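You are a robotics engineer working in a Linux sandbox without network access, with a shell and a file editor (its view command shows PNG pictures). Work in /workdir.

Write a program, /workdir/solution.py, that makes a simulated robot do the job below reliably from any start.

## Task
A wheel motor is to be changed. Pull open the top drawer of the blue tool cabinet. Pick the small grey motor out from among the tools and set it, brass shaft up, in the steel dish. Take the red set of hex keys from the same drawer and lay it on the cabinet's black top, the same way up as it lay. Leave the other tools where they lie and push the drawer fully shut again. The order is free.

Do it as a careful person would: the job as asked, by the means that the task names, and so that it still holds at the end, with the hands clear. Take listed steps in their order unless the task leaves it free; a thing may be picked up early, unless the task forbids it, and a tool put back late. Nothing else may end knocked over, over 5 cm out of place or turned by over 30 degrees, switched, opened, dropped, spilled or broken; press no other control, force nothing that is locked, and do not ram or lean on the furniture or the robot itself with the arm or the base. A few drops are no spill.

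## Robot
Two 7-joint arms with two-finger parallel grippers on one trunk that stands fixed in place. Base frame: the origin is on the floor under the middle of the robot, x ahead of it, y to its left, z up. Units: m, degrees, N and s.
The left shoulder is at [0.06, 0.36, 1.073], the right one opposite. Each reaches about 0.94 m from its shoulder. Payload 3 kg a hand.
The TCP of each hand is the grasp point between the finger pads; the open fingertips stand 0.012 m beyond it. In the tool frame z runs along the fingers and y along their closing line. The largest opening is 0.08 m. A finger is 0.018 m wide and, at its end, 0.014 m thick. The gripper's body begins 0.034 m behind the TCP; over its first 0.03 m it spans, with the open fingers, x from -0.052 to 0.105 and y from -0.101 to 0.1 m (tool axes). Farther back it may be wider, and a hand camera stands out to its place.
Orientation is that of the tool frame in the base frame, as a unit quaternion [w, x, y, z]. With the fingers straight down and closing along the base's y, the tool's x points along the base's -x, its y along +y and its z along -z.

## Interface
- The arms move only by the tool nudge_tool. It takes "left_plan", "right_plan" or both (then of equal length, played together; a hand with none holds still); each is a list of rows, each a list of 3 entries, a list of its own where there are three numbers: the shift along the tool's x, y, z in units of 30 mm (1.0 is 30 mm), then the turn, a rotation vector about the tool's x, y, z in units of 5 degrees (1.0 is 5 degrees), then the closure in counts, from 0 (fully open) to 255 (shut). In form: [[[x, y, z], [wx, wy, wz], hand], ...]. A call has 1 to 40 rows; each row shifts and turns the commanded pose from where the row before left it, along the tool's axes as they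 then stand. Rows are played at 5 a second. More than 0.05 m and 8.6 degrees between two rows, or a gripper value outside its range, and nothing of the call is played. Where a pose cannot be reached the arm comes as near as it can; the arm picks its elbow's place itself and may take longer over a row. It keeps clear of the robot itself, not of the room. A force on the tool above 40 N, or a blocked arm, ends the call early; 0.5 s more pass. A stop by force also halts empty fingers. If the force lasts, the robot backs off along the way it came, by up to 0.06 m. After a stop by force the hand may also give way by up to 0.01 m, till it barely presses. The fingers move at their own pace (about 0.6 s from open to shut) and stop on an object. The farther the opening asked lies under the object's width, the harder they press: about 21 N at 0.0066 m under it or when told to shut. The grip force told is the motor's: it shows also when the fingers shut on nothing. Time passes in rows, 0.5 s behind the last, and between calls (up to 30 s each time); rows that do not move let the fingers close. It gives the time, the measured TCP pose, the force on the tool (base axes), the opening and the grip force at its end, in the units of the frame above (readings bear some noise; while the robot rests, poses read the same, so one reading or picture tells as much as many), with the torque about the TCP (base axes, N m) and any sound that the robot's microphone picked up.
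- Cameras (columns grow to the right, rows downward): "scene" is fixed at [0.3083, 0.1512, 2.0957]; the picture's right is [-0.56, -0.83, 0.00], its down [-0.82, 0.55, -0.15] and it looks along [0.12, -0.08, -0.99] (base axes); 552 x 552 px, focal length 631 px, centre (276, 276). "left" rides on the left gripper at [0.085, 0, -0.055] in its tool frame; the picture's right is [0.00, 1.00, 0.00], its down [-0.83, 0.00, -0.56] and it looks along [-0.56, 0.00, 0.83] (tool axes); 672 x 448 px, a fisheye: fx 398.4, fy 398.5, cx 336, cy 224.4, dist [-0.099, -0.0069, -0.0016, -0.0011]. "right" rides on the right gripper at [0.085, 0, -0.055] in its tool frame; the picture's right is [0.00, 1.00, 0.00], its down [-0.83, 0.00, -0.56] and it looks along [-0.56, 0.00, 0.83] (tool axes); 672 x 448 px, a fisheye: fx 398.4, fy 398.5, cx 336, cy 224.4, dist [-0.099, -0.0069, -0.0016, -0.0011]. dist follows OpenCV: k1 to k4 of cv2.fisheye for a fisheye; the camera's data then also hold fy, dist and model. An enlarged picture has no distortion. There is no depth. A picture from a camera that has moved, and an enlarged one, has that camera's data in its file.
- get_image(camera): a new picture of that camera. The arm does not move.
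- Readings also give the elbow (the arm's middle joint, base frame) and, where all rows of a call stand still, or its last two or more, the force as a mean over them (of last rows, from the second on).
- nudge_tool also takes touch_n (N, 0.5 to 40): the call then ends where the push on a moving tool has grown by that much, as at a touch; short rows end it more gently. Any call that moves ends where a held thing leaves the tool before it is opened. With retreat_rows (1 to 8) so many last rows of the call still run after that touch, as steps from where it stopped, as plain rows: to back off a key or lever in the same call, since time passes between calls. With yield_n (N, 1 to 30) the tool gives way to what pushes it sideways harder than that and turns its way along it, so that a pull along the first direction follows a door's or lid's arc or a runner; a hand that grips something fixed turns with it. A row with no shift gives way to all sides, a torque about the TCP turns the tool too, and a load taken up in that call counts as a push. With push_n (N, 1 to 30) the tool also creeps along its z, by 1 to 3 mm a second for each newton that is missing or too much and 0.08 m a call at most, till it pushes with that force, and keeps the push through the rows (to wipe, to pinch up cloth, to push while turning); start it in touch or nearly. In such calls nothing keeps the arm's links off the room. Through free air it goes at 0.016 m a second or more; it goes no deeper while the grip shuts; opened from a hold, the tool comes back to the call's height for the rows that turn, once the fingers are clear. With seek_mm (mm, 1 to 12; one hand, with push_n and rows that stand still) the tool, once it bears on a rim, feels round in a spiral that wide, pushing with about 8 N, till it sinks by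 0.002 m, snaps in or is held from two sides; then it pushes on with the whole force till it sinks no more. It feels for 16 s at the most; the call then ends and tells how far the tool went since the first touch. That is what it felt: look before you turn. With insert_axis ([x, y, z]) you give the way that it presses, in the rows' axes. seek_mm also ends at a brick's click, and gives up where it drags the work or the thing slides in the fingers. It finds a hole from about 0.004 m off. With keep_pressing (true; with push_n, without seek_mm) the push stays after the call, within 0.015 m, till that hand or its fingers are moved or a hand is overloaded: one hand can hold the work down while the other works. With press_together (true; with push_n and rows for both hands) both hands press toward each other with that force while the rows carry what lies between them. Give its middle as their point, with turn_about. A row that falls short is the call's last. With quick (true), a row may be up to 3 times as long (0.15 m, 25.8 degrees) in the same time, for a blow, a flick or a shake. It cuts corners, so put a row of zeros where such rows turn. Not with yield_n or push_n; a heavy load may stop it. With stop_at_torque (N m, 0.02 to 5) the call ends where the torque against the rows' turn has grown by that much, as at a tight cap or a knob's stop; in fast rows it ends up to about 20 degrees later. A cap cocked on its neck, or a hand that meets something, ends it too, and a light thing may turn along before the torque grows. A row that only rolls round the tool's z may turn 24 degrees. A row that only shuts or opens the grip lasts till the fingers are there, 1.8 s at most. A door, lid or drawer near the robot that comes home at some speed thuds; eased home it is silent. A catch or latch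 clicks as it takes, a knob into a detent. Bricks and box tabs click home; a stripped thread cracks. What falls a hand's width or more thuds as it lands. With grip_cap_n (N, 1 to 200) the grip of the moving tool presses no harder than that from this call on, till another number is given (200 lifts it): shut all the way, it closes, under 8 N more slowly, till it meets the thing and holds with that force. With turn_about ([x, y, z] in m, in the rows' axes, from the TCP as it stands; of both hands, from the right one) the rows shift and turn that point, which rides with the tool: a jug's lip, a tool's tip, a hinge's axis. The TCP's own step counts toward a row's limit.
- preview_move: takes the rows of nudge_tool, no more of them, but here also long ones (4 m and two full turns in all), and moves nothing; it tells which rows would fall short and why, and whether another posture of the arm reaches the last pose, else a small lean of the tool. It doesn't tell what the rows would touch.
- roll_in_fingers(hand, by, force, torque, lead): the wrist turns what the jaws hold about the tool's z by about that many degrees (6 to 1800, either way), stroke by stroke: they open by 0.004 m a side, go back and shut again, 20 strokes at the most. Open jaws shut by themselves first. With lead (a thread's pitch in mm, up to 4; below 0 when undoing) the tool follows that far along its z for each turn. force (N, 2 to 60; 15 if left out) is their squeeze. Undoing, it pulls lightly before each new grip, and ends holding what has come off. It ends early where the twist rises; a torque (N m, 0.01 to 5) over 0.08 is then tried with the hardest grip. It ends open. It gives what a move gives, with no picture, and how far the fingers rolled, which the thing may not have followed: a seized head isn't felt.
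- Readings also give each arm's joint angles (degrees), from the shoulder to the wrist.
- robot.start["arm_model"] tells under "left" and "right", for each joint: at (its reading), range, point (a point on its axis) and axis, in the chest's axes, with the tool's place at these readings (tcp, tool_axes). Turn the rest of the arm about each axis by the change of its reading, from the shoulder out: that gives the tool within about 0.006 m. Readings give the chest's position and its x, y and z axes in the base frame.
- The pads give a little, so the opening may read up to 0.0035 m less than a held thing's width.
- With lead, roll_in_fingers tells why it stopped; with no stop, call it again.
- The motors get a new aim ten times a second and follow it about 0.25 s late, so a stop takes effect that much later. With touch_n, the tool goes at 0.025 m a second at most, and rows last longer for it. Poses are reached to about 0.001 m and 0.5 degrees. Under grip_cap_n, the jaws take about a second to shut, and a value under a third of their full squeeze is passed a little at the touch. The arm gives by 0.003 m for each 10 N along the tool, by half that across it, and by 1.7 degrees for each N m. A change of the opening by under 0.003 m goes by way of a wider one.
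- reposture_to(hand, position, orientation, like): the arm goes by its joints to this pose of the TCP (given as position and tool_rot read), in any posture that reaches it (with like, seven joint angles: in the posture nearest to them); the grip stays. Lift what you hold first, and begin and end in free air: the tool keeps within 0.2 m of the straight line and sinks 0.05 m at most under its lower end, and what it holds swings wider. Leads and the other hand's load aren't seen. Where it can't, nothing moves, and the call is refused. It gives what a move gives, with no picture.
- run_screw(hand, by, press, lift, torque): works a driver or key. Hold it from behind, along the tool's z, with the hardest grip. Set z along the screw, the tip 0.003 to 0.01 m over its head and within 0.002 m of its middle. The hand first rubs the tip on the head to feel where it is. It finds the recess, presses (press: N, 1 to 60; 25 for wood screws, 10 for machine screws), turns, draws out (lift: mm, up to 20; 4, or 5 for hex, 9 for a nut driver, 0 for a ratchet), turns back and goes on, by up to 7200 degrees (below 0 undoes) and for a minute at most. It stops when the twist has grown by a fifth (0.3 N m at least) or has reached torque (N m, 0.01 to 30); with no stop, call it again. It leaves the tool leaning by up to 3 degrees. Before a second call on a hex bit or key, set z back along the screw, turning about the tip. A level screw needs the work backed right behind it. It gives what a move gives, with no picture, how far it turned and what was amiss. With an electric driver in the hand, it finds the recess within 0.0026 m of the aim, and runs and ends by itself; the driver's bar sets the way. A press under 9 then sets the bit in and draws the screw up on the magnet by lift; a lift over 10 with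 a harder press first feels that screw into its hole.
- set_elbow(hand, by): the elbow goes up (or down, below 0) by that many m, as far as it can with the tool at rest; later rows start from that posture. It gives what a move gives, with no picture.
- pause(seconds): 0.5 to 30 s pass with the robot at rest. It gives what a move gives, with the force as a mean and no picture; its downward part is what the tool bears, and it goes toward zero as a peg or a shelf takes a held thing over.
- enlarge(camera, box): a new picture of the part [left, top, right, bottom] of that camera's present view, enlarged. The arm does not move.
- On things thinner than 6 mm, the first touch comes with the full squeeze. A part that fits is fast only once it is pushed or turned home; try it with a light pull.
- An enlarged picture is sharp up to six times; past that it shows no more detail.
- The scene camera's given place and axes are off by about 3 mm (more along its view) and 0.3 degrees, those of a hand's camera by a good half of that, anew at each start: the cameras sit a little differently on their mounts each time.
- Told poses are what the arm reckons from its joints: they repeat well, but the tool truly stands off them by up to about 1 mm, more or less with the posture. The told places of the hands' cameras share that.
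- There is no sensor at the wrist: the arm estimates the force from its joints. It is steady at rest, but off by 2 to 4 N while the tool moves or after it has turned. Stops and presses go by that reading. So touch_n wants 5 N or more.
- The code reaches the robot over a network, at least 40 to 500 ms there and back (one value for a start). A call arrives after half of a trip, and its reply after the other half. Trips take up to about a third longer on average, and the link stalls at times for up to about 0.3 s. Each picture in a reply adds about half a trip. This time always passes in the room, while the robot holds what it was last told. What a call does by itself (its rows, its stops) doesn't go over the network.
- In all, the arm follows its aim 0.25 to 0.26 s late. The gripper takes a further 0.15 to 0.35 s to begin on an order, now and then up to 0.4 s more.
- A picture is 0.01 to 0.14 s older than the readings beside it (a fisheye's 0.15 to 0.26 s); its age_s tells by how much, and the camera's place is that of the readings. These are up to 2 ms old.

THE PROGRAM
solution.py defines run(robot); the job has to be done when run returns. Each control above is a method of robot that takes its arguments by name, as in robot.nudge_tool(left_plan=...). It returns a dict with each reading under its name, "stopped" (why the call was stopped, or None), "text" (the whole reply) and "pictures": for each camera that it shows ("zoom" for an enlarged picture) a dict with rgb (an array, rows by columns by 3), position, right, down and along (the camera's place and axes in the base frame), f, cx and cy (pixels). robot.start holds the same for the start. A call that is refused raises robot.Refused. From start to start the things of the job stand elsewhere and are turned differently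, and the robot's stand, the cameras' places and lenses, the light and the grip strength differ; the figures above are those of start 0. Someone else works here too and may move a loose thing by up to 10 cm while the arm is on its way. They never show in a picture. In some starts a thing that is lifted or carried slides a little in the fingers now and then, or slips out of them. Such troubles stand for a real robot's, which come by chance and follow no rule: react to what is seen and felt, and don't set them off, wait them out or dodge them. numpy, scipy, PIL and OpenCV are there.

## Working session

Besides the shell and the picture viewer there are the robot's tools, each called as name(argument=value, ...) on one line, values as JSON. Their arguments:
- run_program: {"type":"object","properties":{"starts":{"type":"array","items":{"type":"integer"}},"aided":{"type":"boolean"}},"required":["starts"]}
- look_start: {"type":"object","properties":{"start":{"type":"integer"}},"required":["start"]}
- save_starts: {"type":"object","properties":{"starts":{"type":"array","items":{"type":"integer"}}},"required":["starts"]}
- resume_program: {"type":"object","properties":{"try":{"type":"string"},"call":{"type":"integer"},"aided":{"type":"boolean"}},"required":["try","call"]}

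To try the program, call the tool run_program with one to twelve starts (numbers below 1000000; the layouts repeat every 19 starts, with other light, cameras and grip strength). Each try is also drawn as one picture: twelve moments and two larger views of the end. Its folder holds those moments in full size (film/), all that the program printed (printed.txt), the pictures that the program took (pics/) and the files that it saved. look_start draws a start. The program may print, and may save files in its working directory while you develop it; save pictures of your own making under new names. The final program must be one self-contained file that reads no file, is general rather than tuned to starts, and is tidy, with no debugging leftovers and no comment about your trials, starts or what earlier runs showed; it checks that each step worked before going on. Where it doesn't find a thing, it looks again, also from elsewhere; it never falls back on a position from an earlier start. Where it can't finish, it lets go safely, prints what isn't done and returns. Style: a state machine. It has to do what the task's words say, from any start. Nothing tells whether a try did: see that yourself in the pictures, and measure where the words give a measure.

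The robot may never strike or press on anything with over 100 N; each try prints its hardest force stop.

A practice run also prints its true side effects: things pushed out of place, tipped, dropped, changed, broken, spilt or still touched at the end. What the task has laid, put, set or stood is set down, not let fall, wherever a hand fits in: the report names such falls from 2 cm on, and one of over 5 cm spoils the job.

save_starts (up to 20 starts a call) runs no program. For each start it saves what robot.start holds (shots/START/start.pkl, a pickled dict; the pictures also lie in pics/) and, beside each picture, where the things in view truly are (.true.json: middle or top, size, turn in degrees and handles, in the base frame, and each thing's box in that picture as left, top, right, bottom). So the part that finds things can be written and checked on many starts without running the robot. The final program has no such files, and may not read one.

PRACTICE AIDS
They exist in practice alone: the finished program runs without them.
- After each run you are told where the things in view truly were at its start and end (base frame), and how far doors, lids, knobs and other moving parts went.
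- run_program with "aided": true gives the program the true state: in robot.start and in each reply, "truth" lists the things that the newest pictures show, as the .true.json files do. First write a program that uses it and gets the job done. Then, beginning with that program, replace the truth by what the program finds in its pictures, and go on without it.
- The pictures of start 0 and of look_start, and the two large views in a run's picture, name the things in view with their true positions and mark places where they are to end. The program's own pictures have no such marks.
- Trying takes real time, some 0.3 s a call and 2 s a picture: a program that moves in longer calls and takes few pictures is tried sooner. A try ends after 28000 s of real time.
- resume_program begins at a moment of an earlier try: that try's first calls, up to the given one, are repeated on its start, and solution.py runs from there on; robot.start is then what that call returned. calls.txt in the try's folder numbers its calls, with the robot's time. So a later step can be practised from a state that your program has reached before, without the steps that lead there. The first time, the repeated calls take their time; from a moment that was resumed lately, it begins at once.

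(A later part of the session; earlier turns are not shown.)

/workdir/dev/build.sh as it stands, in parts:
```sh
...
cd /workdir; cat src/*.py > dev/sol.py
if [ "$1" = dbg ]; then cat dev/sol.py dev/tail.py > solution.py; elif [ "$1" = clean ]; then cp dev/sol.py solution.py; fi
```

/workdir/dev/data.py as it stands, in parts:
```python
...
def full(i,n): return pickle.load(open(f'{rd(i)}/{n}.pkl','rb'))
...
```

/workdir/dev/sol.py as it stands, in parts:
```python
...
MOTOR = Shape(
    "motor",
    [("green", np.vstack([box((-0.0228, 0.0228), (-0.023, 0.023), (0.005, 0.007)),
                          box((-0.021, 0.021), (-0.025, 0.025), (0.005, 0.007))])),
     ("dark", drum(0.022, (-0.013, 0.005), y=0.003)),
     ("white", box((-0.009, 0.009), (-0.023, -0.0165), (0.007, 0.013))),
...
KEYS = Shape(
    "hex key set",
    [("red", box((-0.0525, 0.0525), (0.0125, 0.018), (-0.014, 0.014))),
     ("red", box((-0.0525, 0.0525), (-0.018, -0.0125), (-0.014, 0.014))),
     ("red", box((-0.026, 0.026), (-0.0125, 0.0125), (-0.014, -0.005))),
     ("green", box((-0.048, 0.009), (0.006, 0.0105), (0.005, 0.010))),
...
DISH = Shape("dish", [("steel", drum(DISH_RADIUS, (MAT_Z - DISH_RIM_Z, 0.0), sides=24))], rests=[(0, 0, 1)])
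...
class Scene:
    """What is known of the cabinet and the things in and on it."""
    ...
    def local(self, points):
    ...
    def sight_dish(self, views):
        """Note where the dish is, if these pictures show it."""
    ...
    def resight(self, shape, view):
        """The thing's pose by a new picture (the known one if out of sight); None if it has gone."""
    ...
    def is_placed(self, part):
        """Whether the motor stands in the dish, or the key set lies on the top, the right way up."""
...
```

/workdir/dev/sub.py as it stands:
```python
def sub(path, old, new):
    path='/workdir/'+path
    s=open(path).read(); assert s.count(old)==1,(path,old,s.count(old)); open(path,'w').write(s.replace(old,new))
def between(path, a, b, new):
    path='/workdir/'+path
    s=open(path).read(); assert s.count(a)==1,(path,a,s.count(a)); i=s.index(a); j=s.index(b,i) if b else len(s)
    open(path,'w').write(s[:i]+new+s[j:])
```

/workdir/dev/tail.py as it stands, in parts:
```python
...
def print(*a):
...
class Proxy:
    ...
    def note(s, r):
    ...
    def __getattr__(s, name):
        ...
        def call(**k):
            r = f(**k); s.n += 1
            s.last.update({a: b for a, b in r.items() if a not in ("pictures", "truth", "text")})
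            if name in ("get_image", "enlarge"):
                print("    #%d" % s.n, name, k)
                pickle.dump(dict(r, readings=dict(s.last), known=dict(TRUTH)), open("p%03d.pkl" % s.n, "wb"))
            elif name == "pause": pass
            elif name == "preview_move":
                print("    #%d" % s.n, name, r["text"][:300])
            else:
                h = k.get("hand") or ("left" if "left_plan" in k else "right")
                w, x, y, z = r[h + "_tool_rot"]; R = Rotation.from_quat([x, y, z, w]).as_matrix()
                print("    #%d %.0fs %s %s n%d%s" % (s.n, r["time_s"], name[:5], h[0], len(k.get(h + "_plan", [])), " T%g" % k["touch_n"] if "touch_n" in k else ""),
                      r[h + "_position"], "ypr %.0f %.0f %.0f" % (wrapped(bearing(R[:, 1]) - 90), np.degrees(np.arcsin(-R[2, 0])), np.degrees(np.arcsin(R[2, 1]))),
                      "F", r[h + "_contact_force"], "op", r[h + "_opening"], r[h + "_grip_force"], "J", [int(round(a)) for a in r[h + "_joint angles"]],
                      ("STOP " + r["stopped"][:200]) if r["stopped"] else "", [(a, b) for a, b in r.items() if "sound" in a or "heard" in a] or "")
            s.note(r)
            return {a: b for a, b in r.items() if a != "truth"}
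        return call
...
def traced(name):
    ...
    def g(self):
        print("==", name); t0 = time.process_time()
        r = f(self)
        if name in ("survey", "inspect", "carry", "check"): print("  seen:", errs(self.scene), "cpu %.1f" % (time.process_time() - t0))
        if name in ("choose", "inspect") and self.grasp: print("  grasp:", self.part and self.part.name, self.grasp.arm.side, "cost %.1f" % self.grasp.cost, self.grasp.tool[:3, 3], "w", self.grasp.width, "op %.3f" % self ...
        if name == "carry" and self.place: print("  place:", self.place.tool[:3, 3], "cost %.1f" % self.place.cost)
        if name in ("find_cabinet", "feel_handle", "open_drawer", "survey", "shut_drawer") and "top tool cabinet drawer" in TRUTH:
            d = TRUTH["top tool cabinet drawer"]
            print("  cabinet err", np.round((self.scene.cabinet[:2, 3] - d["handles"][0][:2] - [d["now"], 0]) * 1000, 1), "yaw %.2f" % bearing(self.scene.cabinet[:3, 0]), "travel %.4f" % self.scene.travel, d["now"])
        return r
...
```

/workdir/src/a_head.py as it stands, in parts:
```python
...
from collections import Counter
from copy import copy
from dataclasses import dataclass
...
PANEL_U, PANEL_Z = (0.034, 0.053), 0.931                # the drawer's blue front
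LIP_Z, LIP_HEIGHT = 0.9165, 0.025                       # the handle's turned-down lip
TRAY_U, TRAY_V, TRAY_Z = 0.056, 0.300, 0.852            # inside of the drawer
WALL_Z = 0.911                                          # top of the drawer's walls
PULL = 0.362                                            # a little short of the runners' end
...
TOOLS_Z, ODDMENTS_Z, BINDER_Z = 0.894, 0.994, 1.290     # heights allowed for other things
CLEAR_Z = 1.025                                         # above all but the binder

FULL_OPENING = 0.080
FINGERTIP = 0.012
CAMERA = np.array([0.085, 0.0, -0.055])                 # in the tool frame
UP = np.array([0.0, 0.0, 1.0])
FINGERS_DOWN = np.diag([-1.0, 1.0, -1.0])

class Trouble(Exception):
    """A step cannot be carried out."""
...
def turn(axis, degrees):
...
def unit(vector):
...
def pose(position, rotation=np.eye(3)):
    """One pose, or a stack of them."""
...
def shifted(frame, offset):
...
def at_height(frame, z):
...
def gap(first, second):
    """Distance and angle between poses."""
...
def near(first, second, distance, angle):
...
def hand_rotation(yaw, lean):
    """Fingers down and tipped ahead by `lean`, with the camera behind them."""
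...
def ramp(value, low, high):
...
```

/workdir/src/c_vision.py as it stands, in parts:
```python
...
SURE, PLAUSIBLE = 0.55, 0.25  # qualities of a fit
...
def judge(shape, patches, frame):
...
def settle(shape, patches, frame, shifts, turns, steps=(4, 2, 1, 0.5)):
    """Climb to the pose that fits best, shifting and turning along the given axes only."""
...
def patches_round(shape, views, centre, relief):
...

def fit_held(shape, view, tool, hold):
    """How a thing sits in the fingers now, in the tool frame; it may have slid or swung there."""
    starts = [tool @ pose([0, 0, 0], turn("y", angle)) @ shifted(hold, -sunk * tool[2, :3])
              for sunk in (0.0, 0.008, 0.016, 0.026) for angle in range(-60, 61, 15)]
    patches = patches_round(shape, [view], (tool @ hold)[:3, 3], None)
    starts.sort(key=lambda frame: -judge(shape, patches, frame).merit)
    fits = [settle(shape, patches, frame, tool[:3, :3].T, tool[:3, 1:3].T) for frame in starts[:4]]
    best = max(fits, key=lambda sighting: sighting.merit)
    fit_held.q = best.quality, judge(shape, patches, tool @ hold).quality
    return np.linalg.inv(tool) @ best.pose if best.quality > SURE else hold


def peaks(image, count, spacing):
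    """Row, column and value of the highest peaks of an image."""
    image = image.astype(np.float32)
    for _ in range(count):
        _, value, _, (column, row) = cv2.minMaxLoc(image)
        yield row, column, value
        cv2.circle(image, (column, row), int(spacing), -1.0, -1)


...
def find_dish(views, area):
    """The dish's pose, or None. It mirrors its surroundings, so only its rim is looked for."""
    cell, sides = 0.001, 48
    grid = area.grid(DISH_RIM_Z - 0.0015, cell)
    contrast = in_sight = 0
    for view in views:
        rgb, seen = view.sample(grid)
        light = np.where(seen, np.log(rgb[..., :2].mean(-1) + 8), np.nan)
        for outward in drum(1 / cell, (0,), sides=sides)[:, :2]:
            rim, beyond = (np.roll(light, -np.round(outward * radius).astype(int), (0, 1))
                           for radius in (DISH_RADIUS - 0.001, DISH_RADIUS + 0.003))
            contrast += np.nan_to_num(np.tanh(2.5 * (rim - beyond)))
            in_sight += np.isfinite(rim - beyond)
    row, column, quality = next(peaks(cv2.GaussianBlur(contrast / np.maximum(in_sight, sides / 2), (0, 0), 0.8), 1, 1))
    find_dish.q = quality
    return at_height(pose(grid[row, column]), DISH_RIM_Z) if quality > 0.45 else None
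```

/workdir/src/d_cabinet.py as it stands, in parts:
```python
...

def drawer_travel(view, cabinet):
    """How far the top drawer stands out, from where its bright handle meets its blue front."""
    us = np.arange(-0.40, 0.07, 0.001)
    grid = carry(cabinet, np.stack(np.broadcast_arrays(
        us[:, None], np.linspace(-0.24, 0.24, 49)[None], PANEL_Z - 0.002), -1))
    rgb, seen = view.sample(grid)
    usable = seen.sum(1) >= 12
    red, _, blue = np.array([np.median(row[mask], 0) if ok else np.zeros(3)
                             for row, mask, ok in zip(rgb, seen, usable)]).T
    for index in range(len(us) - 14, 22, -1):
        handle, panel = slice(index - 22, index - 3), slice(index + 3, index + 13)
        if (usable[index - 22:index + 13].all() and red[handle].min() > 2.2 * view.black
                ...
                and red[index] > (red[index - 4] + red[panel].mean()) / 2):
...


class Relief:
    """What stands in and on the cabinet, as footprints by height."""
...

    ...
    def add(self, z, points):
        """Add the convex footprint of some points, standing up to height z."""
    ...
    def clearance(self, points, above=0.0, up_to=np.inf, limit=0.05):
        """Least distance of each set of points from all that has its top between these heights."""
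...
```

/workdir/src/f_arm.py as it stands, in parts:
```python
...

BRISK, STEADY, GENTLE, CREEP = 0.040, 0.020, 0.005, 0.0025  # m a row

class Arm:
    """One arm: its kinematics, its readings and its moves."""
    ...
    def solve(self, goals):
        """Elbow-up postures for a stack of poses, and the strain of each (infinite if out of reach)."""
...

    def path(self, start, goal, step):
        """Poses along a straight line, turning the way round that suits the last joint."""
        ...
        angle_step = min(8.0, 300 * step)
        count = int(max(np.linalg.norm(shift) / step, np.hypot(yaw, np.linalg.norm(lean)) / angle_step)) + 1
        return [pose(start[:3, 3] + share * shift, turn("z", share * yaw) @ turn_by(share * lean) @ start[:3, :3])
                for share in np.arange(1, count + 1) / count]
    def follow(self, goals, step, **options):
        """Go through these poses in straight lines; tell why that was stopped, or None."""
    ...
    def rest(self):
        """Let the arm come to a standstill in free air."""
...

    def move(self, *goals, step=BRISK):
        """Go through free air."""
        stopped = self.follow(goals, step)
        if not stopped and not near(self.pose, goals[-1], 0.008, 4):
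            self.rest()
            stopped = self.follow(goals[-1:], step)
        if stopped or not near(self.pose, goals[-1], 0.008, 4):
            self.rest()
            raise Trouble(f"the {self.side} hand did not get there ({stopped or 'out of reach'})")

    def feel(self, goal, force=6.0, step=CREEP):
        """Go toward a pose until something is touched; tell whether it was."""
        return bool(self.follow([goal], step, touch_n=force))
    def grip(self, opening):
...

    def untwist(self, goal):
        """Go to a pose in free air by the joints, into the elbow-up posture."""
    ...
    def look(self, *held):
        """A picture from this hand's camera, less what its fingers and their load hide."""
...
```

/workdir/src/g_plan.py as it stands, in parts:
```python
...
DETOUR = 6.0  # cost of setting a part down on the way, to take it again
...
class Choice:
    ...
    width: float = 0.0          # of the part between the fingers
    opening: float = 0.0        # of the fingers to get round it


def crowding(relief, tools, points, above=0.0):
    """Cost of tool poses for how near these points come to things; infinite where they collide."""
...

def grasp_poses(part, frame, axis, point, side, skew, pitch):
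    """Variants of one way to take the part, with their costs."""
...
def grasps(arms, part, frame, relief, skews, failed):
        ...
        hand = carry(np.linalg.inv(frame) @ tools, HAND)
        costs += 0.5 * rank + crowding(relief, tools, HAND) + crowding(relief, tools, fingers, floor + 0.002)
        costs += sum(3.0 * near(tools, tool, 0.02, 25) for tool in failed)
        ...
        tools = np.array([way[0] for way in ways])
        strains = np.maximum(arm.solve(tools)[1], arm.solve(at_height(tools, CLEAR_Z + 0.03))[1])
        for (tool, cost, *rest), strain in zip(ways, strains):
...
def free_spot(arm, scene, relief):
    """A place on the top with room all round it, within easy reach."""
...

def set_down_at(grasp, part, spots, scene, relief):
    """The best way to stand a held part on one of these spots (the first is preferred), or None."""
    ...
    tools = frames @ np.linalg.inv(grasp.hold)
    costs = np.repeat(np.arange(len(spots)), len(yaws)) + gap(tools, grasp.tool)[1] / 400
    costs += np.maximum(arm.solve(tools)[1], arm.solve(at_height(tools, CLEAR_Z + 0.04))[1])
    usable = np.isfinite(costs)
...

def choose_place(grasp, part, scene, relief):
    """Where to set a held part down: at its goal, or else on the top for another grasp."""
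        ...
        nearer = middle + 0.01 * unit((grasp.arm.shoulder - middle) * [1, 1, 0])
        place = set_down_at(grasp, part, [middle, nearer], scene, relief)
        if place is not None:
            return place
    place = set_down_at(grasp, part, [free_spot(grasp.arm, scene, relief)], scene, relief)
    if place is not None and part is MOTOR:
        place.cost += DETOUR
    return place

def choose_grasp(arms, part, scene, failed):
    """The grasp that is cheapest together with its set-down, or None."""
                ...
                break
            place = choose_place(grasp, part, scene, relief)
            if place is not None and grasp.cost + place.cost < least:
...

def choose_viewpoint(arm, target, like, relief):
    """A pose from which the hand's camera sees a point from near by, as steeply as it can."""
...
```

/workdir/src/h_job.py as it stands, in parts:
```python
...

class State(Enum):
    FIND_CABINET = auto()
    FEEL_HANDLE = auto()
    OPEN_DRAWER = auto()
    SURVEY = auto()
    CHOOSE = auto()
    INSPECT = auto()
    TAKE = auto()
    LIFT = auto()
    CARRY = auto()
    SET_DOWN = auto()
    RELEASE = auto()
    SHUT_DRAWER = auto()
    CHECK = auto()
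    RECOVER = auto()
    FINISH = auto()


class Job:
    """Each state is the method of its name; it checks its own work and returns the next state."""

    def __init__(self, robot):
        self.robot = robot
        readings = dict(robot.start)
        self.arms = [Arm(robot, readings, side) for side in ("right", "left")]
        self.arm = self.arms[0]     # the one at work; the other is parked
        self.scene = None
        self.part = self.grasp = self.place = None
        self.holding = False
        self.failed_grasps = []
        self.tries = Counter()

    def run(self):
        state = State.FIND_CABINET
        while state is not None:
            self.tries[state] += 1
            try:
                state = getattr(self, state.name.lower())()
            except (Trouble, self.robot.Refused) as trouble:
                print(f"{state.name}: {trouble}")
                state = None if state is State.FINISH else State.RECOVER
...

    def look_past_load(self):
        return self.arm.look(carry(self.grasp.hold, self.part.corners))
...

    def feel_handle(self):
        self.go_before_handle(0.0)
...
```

View /workdir/dev/m.png

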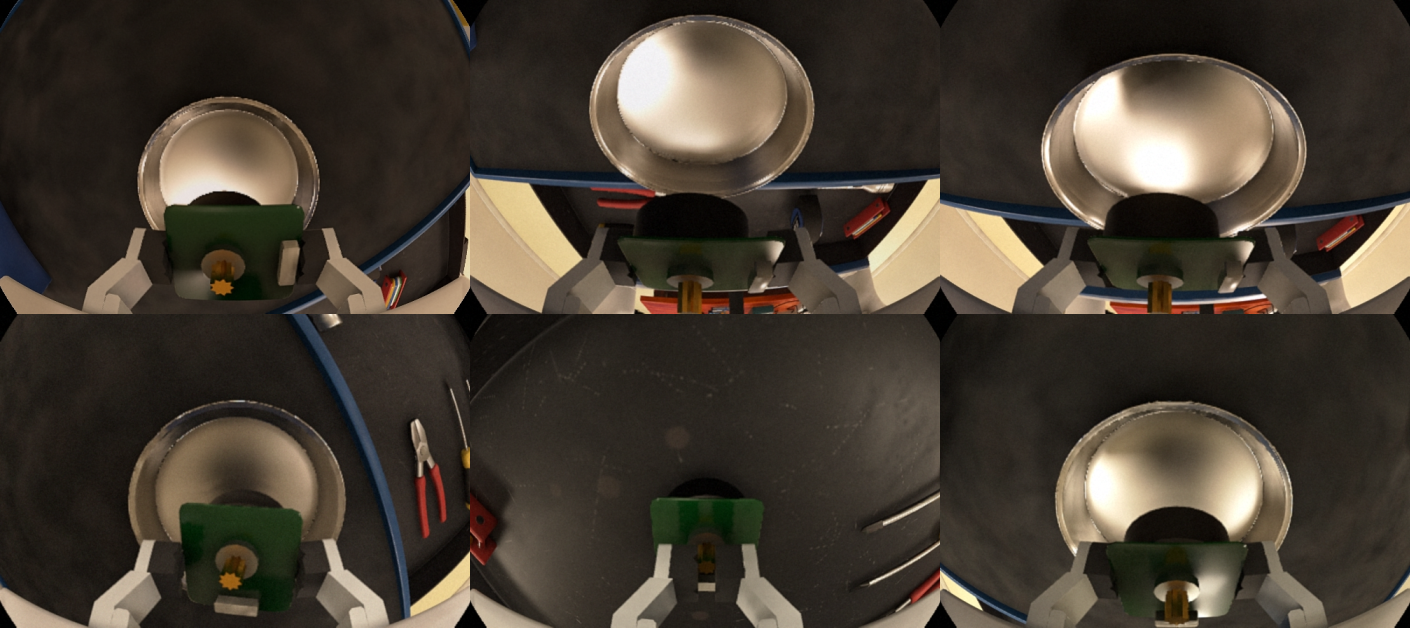

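```bash
cd /workdir && for s in 2 12; do grep -A4 "T6" runs/013_start$s/log.txt | grep -v "^--\|==\|STOP" | cut -c1-140 | head -$((s==2?5:12)) | tail -5; done; python - <<'EOF'
import sys;sys.path.insert(0,'dev')
from sub import *
between('src/d_cabinet.py','def drawer_travel','class Relief','')
sub('src/c_vision.py','    find_dish.q = quality\n','')
between('src/c_vision.py','def fit_held','def peaks','''def fit_held(shape, view, tool, hold):
    """How a thing sits in the fingers now, in the tool frame; it may have slid or swung there."""
    starts = [tool @ pose([0, 0, 0], turn("y", angle)) @ shifted(hold, -sunk * tool[2, :3])
              for sunk in (0.0, 0.008) for angle in range(-60, 61, 10)]
    patches = patches_round(shape, [view], (tool @ hold)[:3, 3], None)
    starts.sort(key=lambda frame: -judge(shape, patches, frame).merit)
    fits = [settle(shape, patches, frame, tool[:3, :3].T, tool[:3, 1:3].T) for frame in starts[:4]]
    best = max(fits, key=lambda sighting: sighting.merit)
    moved = best.quality > SURE and not near(best.pose, tool @ hold, 0.008, 8)
    return np.linalg.inv(tool) @ best.pose if moved else hold


''')
between('src/f_arm.py','    def move(self','    def feel','''    def move(self, *goals, step=BRISK):
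        """Go through free air."""
        stopped = self.follow(goals, step)
        if not stopped and not near(self.pose, goals[-1], 0.008, 4):
            self.rest()
            self.untwist(tolerance=8)
            stopped = self.follow(goals[-1:], step)
        if stopped or not near(self.pose, goals[-1], 0.008, 4):
            self.rest()
            raise Trouble(f"the {self.side} hand did not get there ({stopped or 'out of reach'})")

''')
between('src/f_arm.py','    def untwist(self','    def look','''    def untwist(self, tolerance=25):
        """Bring the elbow back up if it has wandered, provided the hand is high in the air."""
        joints, strain = (result[0] for result in self.solve(self.aim[None]))
        if self.aim[2, 3] > HIGH_Z - 0.02 and np.isfinite(strain) and abs(joints - self.joints).max() > tolerance:
            x, y, z, w = Rotation.from_matrix(self.aim[:3, :3]).as_quat().tolist()
            with suppress(self.robot.Refused):
                self.readings.update(self.robot.reposture_to(
                    hand=self.side, position=self.aim[:3, 3].tolist(), orientation=[w, x, y, z], like=joints.tolist()))
            self.rest()

    def within_reach(self, goal):
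        """That pose, drawn toward the shoulder as far as comfort asks."""
        draws = np.arange(0, 0.2, 0.02)
        goals = shifted(goal, np.outer(draws, unit((self.shoulder - goal[:3, 3]) * [1, 1, 0])))
        return goals[np.argmin(self.solve(goals)[1] + 10 * draws)]

''')
sub('src/a_head.py','from copy import','from contextlib import suppress\nfrom copy import')
sub('src/a_head.py','CLEAR_Z = 1.025                                         # above all but the binder\n','''CLEAR_Z = 1.055                                         # a loaded hand clears all but the binder
HIGH_Z = 1.150                                          # and here it may turn any way
''')
sub('src/f_arm.py','0.040, 0.020, 0.005, 0.0025','0.040, 0.028, 0.006, 0.0025')
sub('src/g_plan.py','CLEAR_Z + 0.03','CLEAR_Z')
sub('src/g_plan.py','CLEAR_Z + 0.04','CLEAR_Z + 0.01')
sub('src/g_plan.py','gap(tools, grasp.tool)[1] / 400','gap(tools, like)[1] / 150')
sub('src/g_plan.py','def set_down_at(grasp, part, spots, scene, relief):','def set_down_at(spots, grasp, part, like, scene, relief):')
sub('src/g_plan.py','set_down_at(grasp, part, [middle, nearer], scene, relief)','set_down_at([middle, nearer], grasp, part, like, scene, relief)')
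sub('src/g_plan.py','set_down_at(grasp, part, [free_spot(grasp.arm, scene, relief)], scene, relief)','set_down_at([free_spot(grasp.arm, scene, relief)], grasp, part, like, scene, relief)')
sub('src/g_plan.py','def choose_place(grasp, part, scene, relief):','def choose_place(grasp, part, like, scene, relief):')
sub('src/g_plan.py','place = choose_place(grasp, part, scene, relief)','place = choose_place(grasp, part, grasp.tool, scene, relief)')
between('src/g_plan.py','def crowding','def grasp_poses','''def crowding(relief, tools, points, floor=0.0):
    """Cost of tool poses for how near these points come to things above a floor.

    It is infinite where they run into anything tall; low things may be brushed at a price."""
    costs, split = [], max(floor + 0.03, TOOLS_Z)
    for first in range(0, len(tools), 250):
        placed = carry(tools[first:first + 250], points)
        tall, low = relief.clearance(placed, split), relief.clearance(placed, floor + 0.002, split)
        costs.append(np.where(tall > 0.002, 4 * ramp(tall, 0.010, 0.002) ** 2, np.inf) + 8 * ramp(low, 0.006, -0.010))
    return np.concatenate(costs)


''')
sub('src/g_plan.py','fingers, floor + 0.002)','fingers, floor)')
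sub('src/g_plan.py','def choose_viewpoint','''def route(arm, start, goal, scene, relief):
    """Poses for carrying a part toward the top: low, not over other tools, and turned in good time."""
    (u0, v0, _), (_, v1, _) = scene.local([start[:3, 3], goal[:3, 3]])

    def way(lane, u):
        bends = [(u, lane, 0.0)] * int(u0 < 0) + [(0.06, lane, 0.0)]
        corners = np.vstack([start[:2, 3], carry(scene.cabinet, bends)[:, :2], goal[:2, 3]])
        return corners, np.append(0, np.cumsum(np.linalg.norm(np.diff(corners, axis=0), axis=1)))

    def along(corners, lengths, marks, z):
        return np.column_stack([*(np.interp(marks, lengths, values) for values in corners.T), np.full(len(marks), z)])

    def risk(corners, lengths):
        track = along(corners, lengths, np.arange(0, lengths[-1] + 0.005, 0.01), TRAY_Z + 0.01)[:, None]
        tools, tall = (ramp(relief.clearance(track, z, PANEL_Z, 0.1), 0.09, 0.0) for z in (TRAY_Z, WALL_Z))
        return (1 + 2 * tools + 4 * tall + 20 * ramp(relief.clearance(track, CLEAR_Z, limit=0.2), 0.15, 0.1)).sum()

    corners, lengths = min((way(lane, u0 + ahead) for lane in v1 + np.arange(-0.3, 0.3, 0.02)
                            for ahead in (-0.04, 0.0, 0.04, 0.08)), key=lambda one: risk(*one))
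    turns = arm.path(start, pose(start[:3, 3], goal[:3, :3]), STEADY, at_least=int(lengths[-2] / STEADY) + 2)
    spots = along(corners, lengths, np.linspace(0, lengths[-2], len(turns) + 1), 0.0)
    spots[:, 2] = np.interp(scene.local(spots)[:, 0], (-0.20, -0.11), (CLEAR_Z - 0.06, CLEAR_Z))
    return [*pose(spots, np.array([start, *turns])[:, :3, :3]), goal]


def choose_viewpoint''')
sub('src/g_plan.py','(u0, v0, _), (_, v1, _)','(u0, _, _), (_, v1, _)')
sub('src/f_arm.py','def path(self, start, goal, step):','def path(self, start, goal, step, at_least=1):')
sub('src/f_arm.py','''        count = int(max(np.linalg.norm(shift) / step, np.hypot(yaw, np.linalg.norm(lean)) / angle_step)) + 1
''','''        rows = max(np.linalg.norm(shift) / step, np.hypot(yaw, np.linalg.norm(lean)) / angle_step, at_least)
        count = int(np.ceil(rows - 0.05))
''')
between('src/h_job.py','class State(Enum)',None,'''class State(Enum):
    FIND_CABINET = auto()
    FEEL_HANDLE = auto()
    OPEN_DRAWER = auto()
    SURVEY = auto()
    CHOOSE = auto()
    INSPECT = auto()
    TAKE = auto()
    CARRY = auto()
    ALIGN = auto()
    SET_DOWN = auto()
    PUT_BACK = auto()
    SHUT_DRAWER = auto()
    RECOVER = auto()
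    FINISH = auto()


class Job:
    """Each state is the method of its name; it checks its own work and returns the next state."""

    def __init__(self, robot):
        self.robot = robot
        readings = dict(robot.start)
        self.arms = [Arm(robot, readings, side) for side in ("right", "left")]
        self.arm = self.arms[0]     # the one at work; the other is parked
        self.scene = None
        self.part = self.grasp = self.place = None
        self.gripped = False        # whether the fingers were last shut on the part
        self.laid = set()           # parts that were set down, and did not fall, where they are
        self.failed_grasps = []
        self.failed_state = None
        self.tries = Counter()

    def run(self):
        state = State.FIND_CABINET
        while state is not None:
            self.tries[state] += 1
            try:
                state = getattr(self, state.name.lower())()
            except (Trouble, self.robot.Refused) as trouble:
                print(f"{state.name}: {trouble}")
                if state is not State.RECOVER:
                    self.failed_state = state
                state = State.RECOVER if self.tries[State.RECOVER] < 25 else State.FINISH

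    @property
    def holding(self):
        return self.gripped and self.arm.opening > 0.002

    @property
    def drawer_is_shut(self):
        return self.scene.travel < 0.003

    # ---- shared moves

    def park(self, arm):
        arm.move(pose(arm.shoulder + [0.22, 0.30 * arm.outward, 0.2], hand_rotation(55 * arm.outward, 0)))
        arm.untwist()

    def stand_ready(self, arm):
        """Bring this hand, fingers down, before the robot, and the other out of its way."""
        if arm is not self.arm:
            self.park(self.arm)
            self.arm = arm
        arm.move(pose([0.45, 0.12 * arm.outward, 1.2], FINGERS_DOWN))
        arm.untwist(tolerance=12)

    def withdraw(self):
        """Straight up, back from over the top if need be, and up again."""
        arm = self.arm
        goals = [at_height(arm.aim, max(arm.aim[2, 3], CLEAR_Z))]
        u = self.scene.local(arm.aim[:3, 3])[0]
        goals.append(at_height(shifted(goals[0], -max(u, 0) * self.scene.cabinet[:3, 0]), max(arm.aim[2, 3], HIGH_Z)))
        arm.move(goals[0], arm.within_reach(goals[1]), step=STEADY)
        arm.untwist()

    def overlook(self, u, v, z, lean):
        """Take a picture from high over the cabinet."""
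        arm = self.arm
        arm.closure = 0
        arm.move(arm.within_reach(self.scene.cabinet @ pose([u, v * arm.outward, z], hand_rotation(0, lean))))
        return arm.look()

    def at_handle(self, u, z=LIP_Z):
        """The right hand level before the handle's lip, one finger above the other."""
        v = np.clip(self.scene.local([0.0, HANDLE_LANE_Y, 0.0])[1], -0.2, 0.2)
        return self.scene.cabinet @ pose([u, v, z], turn("y", -85) @ hand_rotation(90, 0))

    def go_before_handle(self, opening):
        self.stand_ready(self.arms[0])
        self.arm.grip(opening)
        u = -self.scene.travel - 0.035
        self.arm.move(self.at_handle(-0.06, HIGH_Z), self.at_handle(u, 1.08))
        self.arm.move(self.at_handle(u), step=STEADY)

    def leave_handle(self):
        u = max(self.scene.local(self.arm.aim[:3, 3])[0] - 0.035, -PULL - 0.035)
        self.arm.move(self.at_handle(u, self.arm.aim[2, 3]), step=GENTLE)
        self.arm.move(self.at_handle(u, 1.08), self.at_handle(-0.06, HIGH_Z))
        self.stand_ready(self.arm)

    def fingertip_u(self):
        """Where the shut fingertips were when they felt a touch; the hand has given way since."""
        return self.scene.local(carry(self.arm.pose, (FINGERTIP + GIVE) * UP))[0]

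    def check_hold(self):
        if not self.holding:
            raise Trouble(f"the {self.part.name} is not in the hand")

    def let_go(self):
        arm = self.arm
        arm.grip(arm.opening + 0.012)
        self.gripped = False
        arm.move(shifted(arm.aim, 0.045 * UP), step=GENTLE)
        self.withdraw()

    # ---- states

    def find_cabinet(self):
        self.park(self.arms[1])
        for x, y in ((0.50, 0.06), (0.40, -0.08), (0.40, 0.18), (0.58, -0.05)):
            self.arm.move(pose([x, y, 1.27], hand_rotation(0, 5)))
            cabinet = find_cabinet(self.arm.look())
            if cabinet is not None:
                self.scene = Scene(cabinet)
                return State.FEEL_HANDLE
        return State.FINISH

    def feel_handle(self):
        """Touch the shut drawer, to know exactly where shut is."""
        self.go_before_handle(0.0)
        if not self.arm.feel(self.at_handle(0.005), force=7, step=0.0015):
            raise Trouble("the handle is not where it was seen")
        self.scene.cabinet = self.scene.cabinet @ pose([self.fingertip_u(), 0, 0])
        self.arm.move(self.at_handle(-0.035), step=GENTLE)
        return State.OPEN_DRAWER

    def open_drawer(self):
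        arm = self.arm
        arm.grip(0.06)
        arm.move(self.at_handle(0.003), step=0.012)
        arm.grip(0.0)
        if abs(arm.opening - LIP_HEIGHT) > 0.006:
            raise Trouble("the fingers did not get the handle")
        start, self.scene.travel = self.fingertip_u(), PULL
        arm.move(self.at_handle(0.003 - PULL), step=0.012)
        if abs(arm.opening - LIP_HEIGHT) > 0.006:
            raise Trouble("the handle slipped from the fingers")
        self.scene.travel = start - self.fingertip_u()
        arm.grip(0.06)
        self.leave_handle()
        return State.SURVEY

    def survey(self):
        scene = self.scene
        for shift in (0.0, 0.07, -0.07):
            tray_views = [self.overlook(-0.15 + shift, v, 1.2, -20) for v in (-0.04, 0.14) if not self.drawer_is_shut]
            scene.survey([self.overlook(-0.03, 0.06 + shift, 1.25, 15)], tray_views)
            if all(shape in scene.poses for shape in (DISH, MOTOR, KEYS)):
                break
        return State.CHOOSE

    def choose(self):
        """Go on with the part that is easier to get at, or with the drawer if none is left."""
        scene = self.scene
        waiting = [part for part in (MOTOR, KEYS) if part in scene.poses and self.tries[part] < 12
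                   and not (part in self.laid and scene.is_placed(part))]
        options = [(part, choose_grasp(self.arms, part, scene, self.failed_grasps)) for part in waiting]
        options = [option for option in options if option[1] is not None]
        if options:
            self.part, self.grasp = min(options, key=lambda option: option[1].cost)
            self.tries[self.part] += 1
            return State.INSPECT
        return State.FINISH if self.drawer_is_shut or self.tries[State.SHUT_DRAWER] >= 4 else State.SHUT_DRAWER

    def inspect(self):
        """Look at the part from close by, and settle the grasp by that picture."""
        scene, part = self.scene, self.part
        if self.grasp.arm is not self.arm:
            self.stand_ready(self.grasp.arm)
        viewpoint = choose_viewpoint(self.arm, scene.poses[part][:3, 3], self.grasp.tool, scene.relief())
        self.arm.move(at_height(viewpoint, max(viewpoint[2, 3], 1.1)), viewpoint)
        frame = scene.resight(part, self.arm.look())
        if frame is None:
            raise Trouble(f"the {part.name} is no longer there")
        scene.poses[part] = frame
        grasp = choose_grasp([self.arm], part, scene, self.failed_grasps)
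        self.grasp = grasp or self.grasp
        return State.TAKE

    def take(self):
        arm, scene, part, grasp = self.arm, self.scene, self.part, self.grasp
        self.failed_grasps.append(grasp.tool)
        above = shifted(grasp.tool, 0.075 * UP)
        arm.move(at_height(above, max(above[2, 3], 1.02)), above)
        frame = scene.resight(part, arm.look())
        if frame is None or not near(frame, scene.poses[part], 0.008, 10):
            raise Trouble(f"the {part.name} is no longer there")
        arm.grip(grasp.opening)
        arm.feel(grasp.tool, step=0.004)
        if not near(arm.pose, grasp.tool, 0.004, 3):
            raise Trouble(f"something is in the way to the {part.name}")
        self.laid.discard(part)
        arm.grip(0.0)
        for _ in range(4):
            if arm.opening > grasp.width + 0.001:  # held askew: each new grip turns it more into line
                arm.grip(arm.opening + 0.005)
                arm.grip(0.0)
        self.gripped = True
        self.check_hold()
        width = arm.opening
        self.failed_grasps.pop()
        arm.move(shifted(arm.aim, 0.02 * UP), step=GENTLE)
        self.check_hold()
        if arm.opening < min(width, grasp.width) - 0.008:
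            raise Trouble(f"the {part.name} is barely held")
        return State.CARRY

    def carry(self):
        arm, scene, part = self.arm, self.scene, self.part
        relief = scene.relief(without=part)
        self.place = choose_place(self.grasp, part, arm.aim, scene, relief)
        if self.place is None:
            raise Trouble(f"there is no way to set the {part.name} down")
        arm.move(*route(arm, arm.aim, at_height(self.place.tool, CLEAR_Z), scene, relief), step=BRISK)
        self.check_hold()
        return State.ALIGN

    def align(self):
        """Over the place, see how the key set sits in the fingers, or where the dish is now."""
        arm, scene, part, grasp = self.arm, self.scene, self.part, self.grasp
        if part is KEYS:
            grasp.hold = fit_held(part, arm.look(), arm.pose, grasp.hold)
        elif self.place.final and not scene.sight_dish([arm.look(carry(grasp.hold, part.corners))]):
            raise Trouble("the dish is no longer there")
        self.check_hold()
        self.place = choose_place(grasp, part, arm.aim, scene, scene.relief(without=part))
        if self.place is None or not near(at_height(self.place.tool, CLEAR_Z), arm.aim, 0.025, 35):
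            if self.tries[State.ALIGN] % 4 == 0:
                raise Trouble("the place keeps changing")
            return State.CARRY
        return State.SET_DOWN

    def set_down(self):
        arm, tool = self.arm, self.place.tool
        arm.move(shifted(tool, 0.055 * UP), step=STEADY)
        touched = arm.feel(shifted(tool, -0.012 * UP), step=0.0035)
        self.check_hold()
        sunk = 0.016 if arm.opening > self.grasp.width - 0.008 else 0.04
        if not touched or arm.pose[2, 3] > tool[2, 3] + sunk:
            raise Trouble(f"the {self.part.name} did not touch down where it should")
        self.laid.add(self.part)
        self.let_go()
        return State.SURVEY

    def put_back(self):
        """Set the held part down where it was taken."""
        arm, tool = self.arm, self.grasp.tool
        if not near(at_height(arm.aim, tool[2, 3]), tool, 0.005, 5):
            clear = at_height(arm.aim, max(arm.aim[2, 3], CLEAR_Z))
            arm.move(*route(arm, tool, clear, self.scene, self.scene.relief(without=self.part))[::-1])
        arm.feel(shifted(tool, -0.004 * UP), step=0.0035)
        self.let_go()
        return State.SURVEY

    def shut_drawer(self):
        arm = self.arm
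        self.go_before_handle(0.0)
        if not arm.feel(self.at_handle(-0.06), force=15, step=0.01):
            arm.feel(self.at_handle(0.0), force=22)
        self.scene.travel = -self.fingertip_u()
        self.leave_handle()
        return State.SURVEY if self.tries[State.SURVEY] else State.FEEL_HANDLE

    def recover(self):
        """Get the hand free and empty, then take the job up again where that makes sense."""
        arm, failed = self.arm, self.failed_state
        if failed is State.FIND_CABINET:
            return State.FIND_CABINET
        if failed in (State.FEEL_HANDLE, State.OPEN_DRAWER, State.SHUT_DRAWER):
            arm.grip(0.06)
            if arm.aim[2, 2] > -0.3:
                self.leave_handle()
            return {State.FEEL_HANDLE: State.FIND_CABINET, State.OPEN_DRAWER: State.SHUT_DRAWER,
                    State.SHUT_DRAWER: State.CHOOSE}[failed]
        if self.holding and failed is not State.PUT_BACK:
            return State.PUT_BACK
        if self.holding:
            arm.feel(at_height(arm.aim, TRAY_Z), step=0.004)
            self.let_go()
        self.gripped = False
        self.withdraw()
        return State.SURVEY

    def finish(self):
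        scene = self.scene
        with suppress(Trouble, self.robot.Refused):
            if self.holding:
                self.arm.feel(at_height(self.arm.aim, TRAY_Z), step=0.004)
                self.let_go()
            if self.arm.aim[2, 3] > CLEAR_Z:
                self.park(self.arm)
        if scene is None:
            print("Not done: the cabinet was not found.")
            return
        for done, what in ((scene.is_placed(MOTOR), "the motor does not stand shaft up in the dish"),
                           (scene.is_placed(KEYS), "the hex key set does not lie right way up on the top"),
                           (self.drawer_is_shut, "the drawer is not shut")):
            if not done:
                print(f"Not done: {what}.")


def run(robot):
    Job(robot).run()
''')
sub('src/a_head.py','FINGERTIP = 0.012\n','FINGERTIP = 0.012\nGIVE = 0.0035                                           # of the hand, after it has felt a touch\nHANDLE_LANE_Y = 0.12                                    # the right wrist passes the trunk here\n')
sub('src/g_plan.py','''    opening: float = 0.0        # of the fingers to get round it
''','''    opening: float = 0.0        # of the fingers to get round it
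    final: bool = True          # whether a part set down there is where it should be
''')
sub('src/g_plan.py','        place.cost += DETOUR\n','        place.cost, place.final = place.cost + DETOUR, False\n')
sub('dev/tail.py','("survey", "inspect", "carry", "check")','("survey", "inspect", "align")')
sub('dev/tail.py','name == "carry" and','name in ("carry", "align") and')
sub('dev/tail.py','''            s.note(r)
            return''','''            if "short" in r["text"] or "near as" in r["text"] or "reach" in r["text"]: print("NOTE", r["text"][:400].replace("\\n", " / "))
            s.note(r)
            return''')
EOF
dev/build.sh dbg; python -c "import solution"
```

```text
    #34 79s nudge l n15 T6 [0.3675, -0.2449, 0.8798] ypr 36 -20 -8 F [-0.9, 0.2, 1.7] op 0.064 0.0 J [35, 36, 27, 106, 8, 33, 85]  
    #35 81s nudge l n1 [0.3675, -0.245, 0.88] ypr 36 -20 -8 F [-1.2, -0.5, 4.0] op 0.0445 38.1 J [35, 36, 27, 106, 8, 33, 85]  
    #36 83s nudge l n7 [0.3682, -0.245, 0.9098] ypr 36 -20 -8 F [-0.5, -0.5, -1.9] op 0.0445 38.0 J [35, 33, 28, 105, 8, 36, 86]  
        TRUE spare w [0.369, -0.246, 0.895] yaw 126.0 tilt 2 in hand [-5.  1. 14.]
        TRUE spare w [0.723, 0.006, 0.987] yaw 150.0 tilt 8 in hand [-5.  1. 14.]
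    #65 126s nudge l n16 T6 [0.3812, -0.1976, 0.8766] ypr 153 -10 8 F [-0.7, 0.1, 0.6] op 0.0507 0.1 J [59, 27, 1, 116, 2, 24, -148]  
    #66 127s nudge l n1 [0.381, -0.1976, 0.8783] ypr 153 -10 8 F [0.2, -0.4, 1.2] op 0.036 42.0 J [59, 27, 1, 116, 1, 24, -147]  
        TRUE hex key [0.398, -0.208, 0.868] yaw -26.0 tilt 5 in hand [18.  0. 14.]
    #67 129s nudge l n7 [0.3823, -0.1974, 0.9074] ypr 153 -10 8 F [-0.7, -1.2, -2.9] op 0.036 42.4 J [59, 24, 1, 116, 1, 28, -147]  
        TRUE hex key [0.745, -0.08, 0.974] yaw -15.0 tilt 1 in hand [16. -0. 14.]
```

run_program(starts=[18,3,5,6,7,9], aided=true)

```text
start 18: the program ran to its end; ended at 438 s after 242 calls; force stops 0; side effects: none; picture: runs/014_start18/film.png
truly, at the start (base frame, m): top tool cabinet drawer middle [0.711, 0.2, 0.872], slid to 0.0 (shut 0.0, open 0.375); weigh dish top [0.776, 0.182, 0.971], turned -9.0 degrees; tool cabinet top top [0.81, 0.2, 0.96], turned -90.0 degrees; weighing dish middle [0.776, 0.182, 0.977], turned -9.0 degrees; solder reel middle [0.9, 0.0, 0.972], turned 180.0 degrees
truly, at the end (base frame, m): top tool cabinet drawer middle [0.353, 0.2, 0.872], slid to 0.3583 (shut 0.0, open 0.375); spare wheel motor middle [0.775, 0.174, 0.984], turned -105.0 degrees; weigh dish top [0.776, 0.182, 0.971], turned -9.0 degrees; hex key set middle [0.696, -0.021, 0.974], turned -15.0 degrees; tool cabinet top top [0.81, 0.2, 0.96], turned -90.0 degrees; flat screwdriver middle [0.403, 0.283, 0.867], turned -90.0 degrees; pliers middle [0.495, 0.282, 0.86], turned -90.0 degrees; cross screwdriver middle [0.343, 0.283, 0.867], turned -90.0 degrees; tape measure middle [0.463, 0.032, 0.886], turned 180.0 degrees; torch middle [0.553, -0.017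, 0.874], turned -90.0 degrees; weighing dish middle [0.776, 0.182, 0.977], turned -9.0 degrees
truly, parts that move: top tool cabinet drawer slides from 0 (shut) to 375 (open) mm: 0 at the start, 0 to 358.5 on the way, 358.3 at the end; second tool cabinet drawer slides from 0 (shut) to 375 (open) mm: 0 at the start, 0 to 0 on the way, 0 at the end; third tool cabinet drawer slides from 0 (shut) to 375 (open) mm: 0 at the start, 0 to 0 on the way, 0 at the end; fourth tool cabinet drawer slides from 0 (shut) to 375 (open) mm: 0 at the start, 0 to 0 on the way, 0 at the end; motor shaft turns from 0 (shut) to 360 (open) degrees: 0 at the start, 0 to 0 on the way, -0 at the end

start 3: the program ran to its end; ended at 417 s after 286 calls; force stops 0; side effects: none; picture: runs/014_start3/film.png
truly, at the start (base frame, m): top tool cabinet drawer middle [0.761, 0.05, 0.872], slid to 0.0 (shut 0.0, open 0.375); weigh dish top [0.807, 0.019, 0.971], turned 18.0 degrees; tool cabinet top top [0.86, 0.05, 0.96], turned -90.0 degrees; ring binder middle [0.92, 0.33, 1.119], turned -90.0 degrees; weighing dish middle [0.807, 0.019, 0.977], turned 18.0 degrees
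truly, at the end (base frame, m): top tool cabinet drawer middle [0.401, 0.05, 0.872], slid to 0.3606 (shut 0.0, open 0.375); spare wheel motor middle [0.808, 0.018, 0.984], turned 105.0 degrees; weigh dish top [0.807, 0.019, 0.971], turned 18.0 degrees; hex key set middle [0.431, -0.145, 0.866], turned -26.0 degrees; tool cabinet top top [0.86, 0.05, 0.96], turned -90.0 degrees; cross screwdriver middle [0.454, 0.2, 0.867], turned -90.0 degrees; flat screwdriver middle [0.514, 0.2, 0.867], turned -90.0 degrees; pliers middle [0.607, 0.199, 0.86], turned -90.0 degrees; tape measure middle [0.574, -0.05, 0.886], turned 180.0 degrees; weighing dish middle [0.807, 0.019, 0.977], turned 18.0 degrees; second tool cabinet drawer middle [0.761, 0.05, 0.779], slid to 0.0 (shut 0.0, open 0.375); torch middle [0.664, -0.1, 0.874], turned -90.0 degrees
truly, parts that move: top tool cabinet drawer slides from 0 (shut) to 375 (open) mm: 0 at the start, 0 to 360.6 on the way, 360.6 at the end; second tool cabinet drawer slides from 0 (shut) to 375 (open) mm: 0 at the start, 0 to 0 on the way, 0 at the end; third tool cabinet drawer slides from 0 (shut) to 375 (open) mm: 0 at the start, 0 to 0 on the way, 0 at the end; fourth tool cabinet drawer slides from 0 (shut) to 375 (open) mm: 0 at the start, 0 to 0 on the way, 0 at the end; motor shaft turns from 0 (shut) to 360 (open) degrees: -0 at the start, -0 to -0 on the way, 0 at the end

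start 5: the program ran to its end; ended at 501 s after 299 calls; force stops 0; side effects: none; picture: runs/014_start5/film.png
truly, at the start (base frame, m): top tool cabinet drawer middle [0.711, 0.0, 0.872], slid to 0.0 (shut 0.0, open 0.375); weigh dish top [0.686, 0.115, 0.971], turned 33.0 degrees; tool cabinet top top [0.81, 0.0, 0.96], turned -90.0 degrees; weighing dish middle [0.686, 0.115, 0.977], turned 33.0 degrees; ring binder middle [0.87, 0.28, 1.119], turned -90.0 degrees
truly, at the end (base frame, m): top tool cabinet drawer middle [0.351, 0.0, 0.872], slid to 0.3604 (shut 0.0, open 0.375); spare wheel motor middle [0.684, 0.114, 0.984], turned -166.0 degrees; weigh dish top [0.686, 0.115, 0.971], turned 33.0 degrees; hex key set middle [0.699, -0.092, 0.974], turned -30.0 degrees; tool cabinet top top [0.81, 0.0, 0.96], turned -90.0 degrees; flat screwdriver middle [0.401, 0.186, 0.867], turned -90.0 degrees; cross screwdriver middle [0.341, 0.186, 0.867], turned -90.0 degrees; pliers middle [0.493, 0.185, 0.86], turned -90.0 degrees; tape measure middle [0.461, -0.065, 0.886], turned 180.0 degrees; motor shaft middle [0.685, 0.111, 1.001], turned to 0.0 degrees (shut 0.0, open 360.0); weighing dish middle [0.686, 0.115, 0.977], turned 33.0 degrees; torch middle [0.551, -0.114, 0.874], turned -90.0 degrees
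truly, parts that move: top tool cabinet drawer slides from 0 (shut) to 375 (open) mm: 0 at the start, 0 to 360.4 on the way, 360.4 at the end; second tool cabinet drawer slides from 0 (shut) to 375 (open) mm: 0 at the start, 0 to 0 on the way, 0 at the end; third tool cabinet drawer slides from 0 (shut) to 375 (open) mm: 0 at the start, 0 to 0 on the way, 0 at the end; fourth tool cabinet drawer slides from 0 (shut) to 375 (open) mm: 0 at the start, 0 to 0 on the way, 0 at the end; motor shaft turns from 0 (shut) to 360 (open) degrees: 0 at the start, 0 to 0 on the way, 0 at the end

start 6: the program ran to its end; ended at 398 s after 239 calls; force stops 0; side effects: none; picture: runs/014_start6/film.png
truly, at the start (base frame, m): top tool cabinet drawer middle [0.761, 0.0, 0.872], slid to 0.0 (shut 0.0, open 0.375); weigh dish top [0.848, 0.097, 0.971], turned 94.0 degrees; tool cabinet top top [0.86, 0.0, 0.96], turned -90.0 degrees; ring binder middle [0.92, 0.28, 1.119], turned -90.0 degrees; weighing dish middle [0.848, 0.097, 0.977], turned 94.0 degrees
truly, at the end (base frame, m): top tool cabinet drawer middle [0.401, 0.0, 0.872], slid to 0.3605 (shut 0.0, open 0.375); spare wheel motor middle [0.847, 0.101, 0.984], turned 90.0 degrees; weigh dish top [0.848, 0.097, 0.971], turned 94.0 degrees; hex key set middle [0.749, -0.219, 0.974], turned -90.0 degrees; tool cabinet top top [0.86, 0.0, 0.96], turned -90.0 degrees; cross screwdriver middle [0.456, 0.15, 0.867], turned -90.0 degrees; flat screwdriver middle [0.516, 0.15, 0.867], turned -90.0 degrees; pliers middle [0.609, 0.149, 0.86], turned -90.0 degrees; tape measure middle [0.577, -0.1, 0.886], turned 180.0 degrees; weighing dish middle [0.848, 0.097, 0.977], turned 94.0 degrees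; second tool cabinet drawer middle [0.761, 0.0, 0.779], slid to 0.0 (shut 0.0, open 0.375)
truly, parts that move: top tool cabinet drawer slides from 0 (shut) to 375 (open) mm: 0 at the start, 0 to 360.5 on the way, 360.5 at the end; second tool cabinet drawer slides from 0 (shut) to 375 (open) mm: 0 at the start, 0 to 0 on the way, 0 at the end; third tool cabinet drawer slides from 0 (shut) to 375 (open) mm: 0 at the start, 0 to 0 on the way, 0 at the end; fourth tool cabinet drawer slides from 0 (shut) to 375 (open) mm: 0 at the start, 0 to 0 on the way, 0 at the end; motor shaft turns from 0 (shut) to 360 (open) degrees: 0 at the start, 0 to 0 on the way, -0 at the end

start 7: the program ran to its end; ended at 381 s after 238 calls; force stops 0; side effects: none; picture: runs/014_start7/film.png
truly, at the start (base frame, m): top tool cabinet drawer middle [0.761, 0.0, 0.872], slid to 0.0 (shut 0.0, open 0.375); weigh dish top [0.743, 0.023, 0.971], turned -105.0 degrees; tool cabinet top top [0.86, 0.0, 0.96], turned -90.0 degrees; ring binder middle [0.92, 0.28, 1.119], turned -90.0 degrees; weighing dish middle [0.743, 0.023, 0.977], turned -105.0 degrees
truly, at the end (base frame, m): top tool cabinet drawer middle [0.401, 0.0, 0.872], slid to 0.3606 (shut 0.0, open 0.375); spare wheel motor middle [0.743, 0.022, 0.984], turned -30.0 degrees; weigh dish top [0.743, 0.023, 0.971], turned -105.0 degrees; hex key set middle [0.699, 0.18, 0.974], turned 105.0 degrees; tool cabinet top top [0.86, 0.0, 0.96], turned -90.0 degrees; pliers middle [0.478, 0.149, 0.86], turned -90.0 degrees; flat screwdriver middle [0.385, 0.15, 0.867], turned -90.0 degrees; cross screwdriver middle [0.325, 0.15, 0.867], turned -90.0 degrees; motor shaft middle [0.745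, 0.025, 1.001], turned to 0.0 degrees (shut 0.0, open 360.0); weighing dish middle [0.743, 0.023, 0.977], turned -105.0 degrees; tape measure middle [0.445, -0.1, 0.886], turned 180.0 degrees; torch middle [0.535, -0.15, 0.874], turned -90.0 degrees
truly, parts that move: top tool cabinet drawer slides from 0 (shut) to 375 (open) mm: 0 at the start, 0 to 360.6 on the way, 360.6 at the end; second tool cabinet drawer slides from 0 (shut) to 375 (open) mm: 0 at the start, 0 to 0 on the way, 0 at the end; third tool cabinet drawer slides from 0 (shut) to 375 (open) mm: 0 at the start, 0 to 0 on the way, 0 at the end; fourth tool cabinet drawer slides from 0 (shut) to 375 (open) mm: 0 at the start, 0 to 0 on the way, 0 at the end; motor shaft turns from 0 (shut) to 360 (open) degrees: 0 at the start, 0 to 0 on the way, 0 at the end

start 9: the program ran to its end; ended at 450 s after 238 calls; force stops 0; side effects: none; picture: runs/014_start9/film.png
truly, at the start (base frame, m): top tool cabinet drawer middle [0.761, 0.1, 0.872], slid to 0.0 (shut 0.0, open 0.375); weigh dish top [0.726, 0.176, 0.971], turned -69.0 degrees; tool cabinet top top [0.86, 0.1, 0.96], turned -90.0 degrees; weighing dish middle [0.726, 0.176, 0.977], turned -69.0 degrees; solder reel middle [0.95, -0.1, 0.972], turned 180.0 degrees; ring binder middle [0.92, 0.38, 1.119], turned -90.0 degrees; solder reel middle [1.0, -0.17, 0.972], turned 180.0 degrees
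truly, at the end (base frame, m): top tool cabinet drawer middle [0.401, 0.1, 0.872], slid to 0.3602 (shut 0.0, open 0.375); spare wheel motor middle [0.727, 0.176, 0.984], turned 60.0 degrees; weigh dish top [0.726, 0.176, 0.971], turned -69.0 degrees; hex key set middle [0.748, -0.119, 0.974], turned 0.0 degrees; tool cabinet top top [0.86, 0.1, 0.96], turned -90.0 degrees; flat screwdriver middle [0.451, 0.286, 0.867], turned -90.0 degrees; pliers middle [0.543, 0.285, 0.86], turned -90.0 degrees; cross screwdriver middle [0.391, 0.286, 0.867], turned -90.0 degrees; tape measure middle [0.511, 0.036, 0.886], turned 180.0 degrees; motor shaft middle [0.724, 0.178, 1.001], turned to -0.0 degrees (shut 0.0, open 360.0); weighing dish middle [0.726, 0.176, 0.977], turned -69.0 degrees; torch middle [0.601, -0.014, 0.874], turned -90.0 degrees; second tool cabinet drawer middle [0.761, 0.1, 0.779], slid to 0.0 (shut 0.0, open 0.375)
truly, parts that move: top tool cabinet drawer slides from 0 (shut) to 375 (open) mm: 0 at the start, 0 to 360.2 on the way, 360.2 at the end; second tool cabinet drawer slides from 0 (shut) to 375 (open) mm: 0 at the start, 0 to 0 on the way, 0 at the end; third tool cabinet drawer slides from 0 (shut) to 375 (open) mm: 0 at the start, 0 to 0 on the way, 0 at the end; fourth tool cabinet drawer slides from 0 (shut) to 375 (open) mm: 0 at the start, 0 to 0 on the way, 0 at the end; motor shaft turns from 0 (shut) to 360 (open) degrees: -0 at the start, -0 to -0 on the way, -0 at the end
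```

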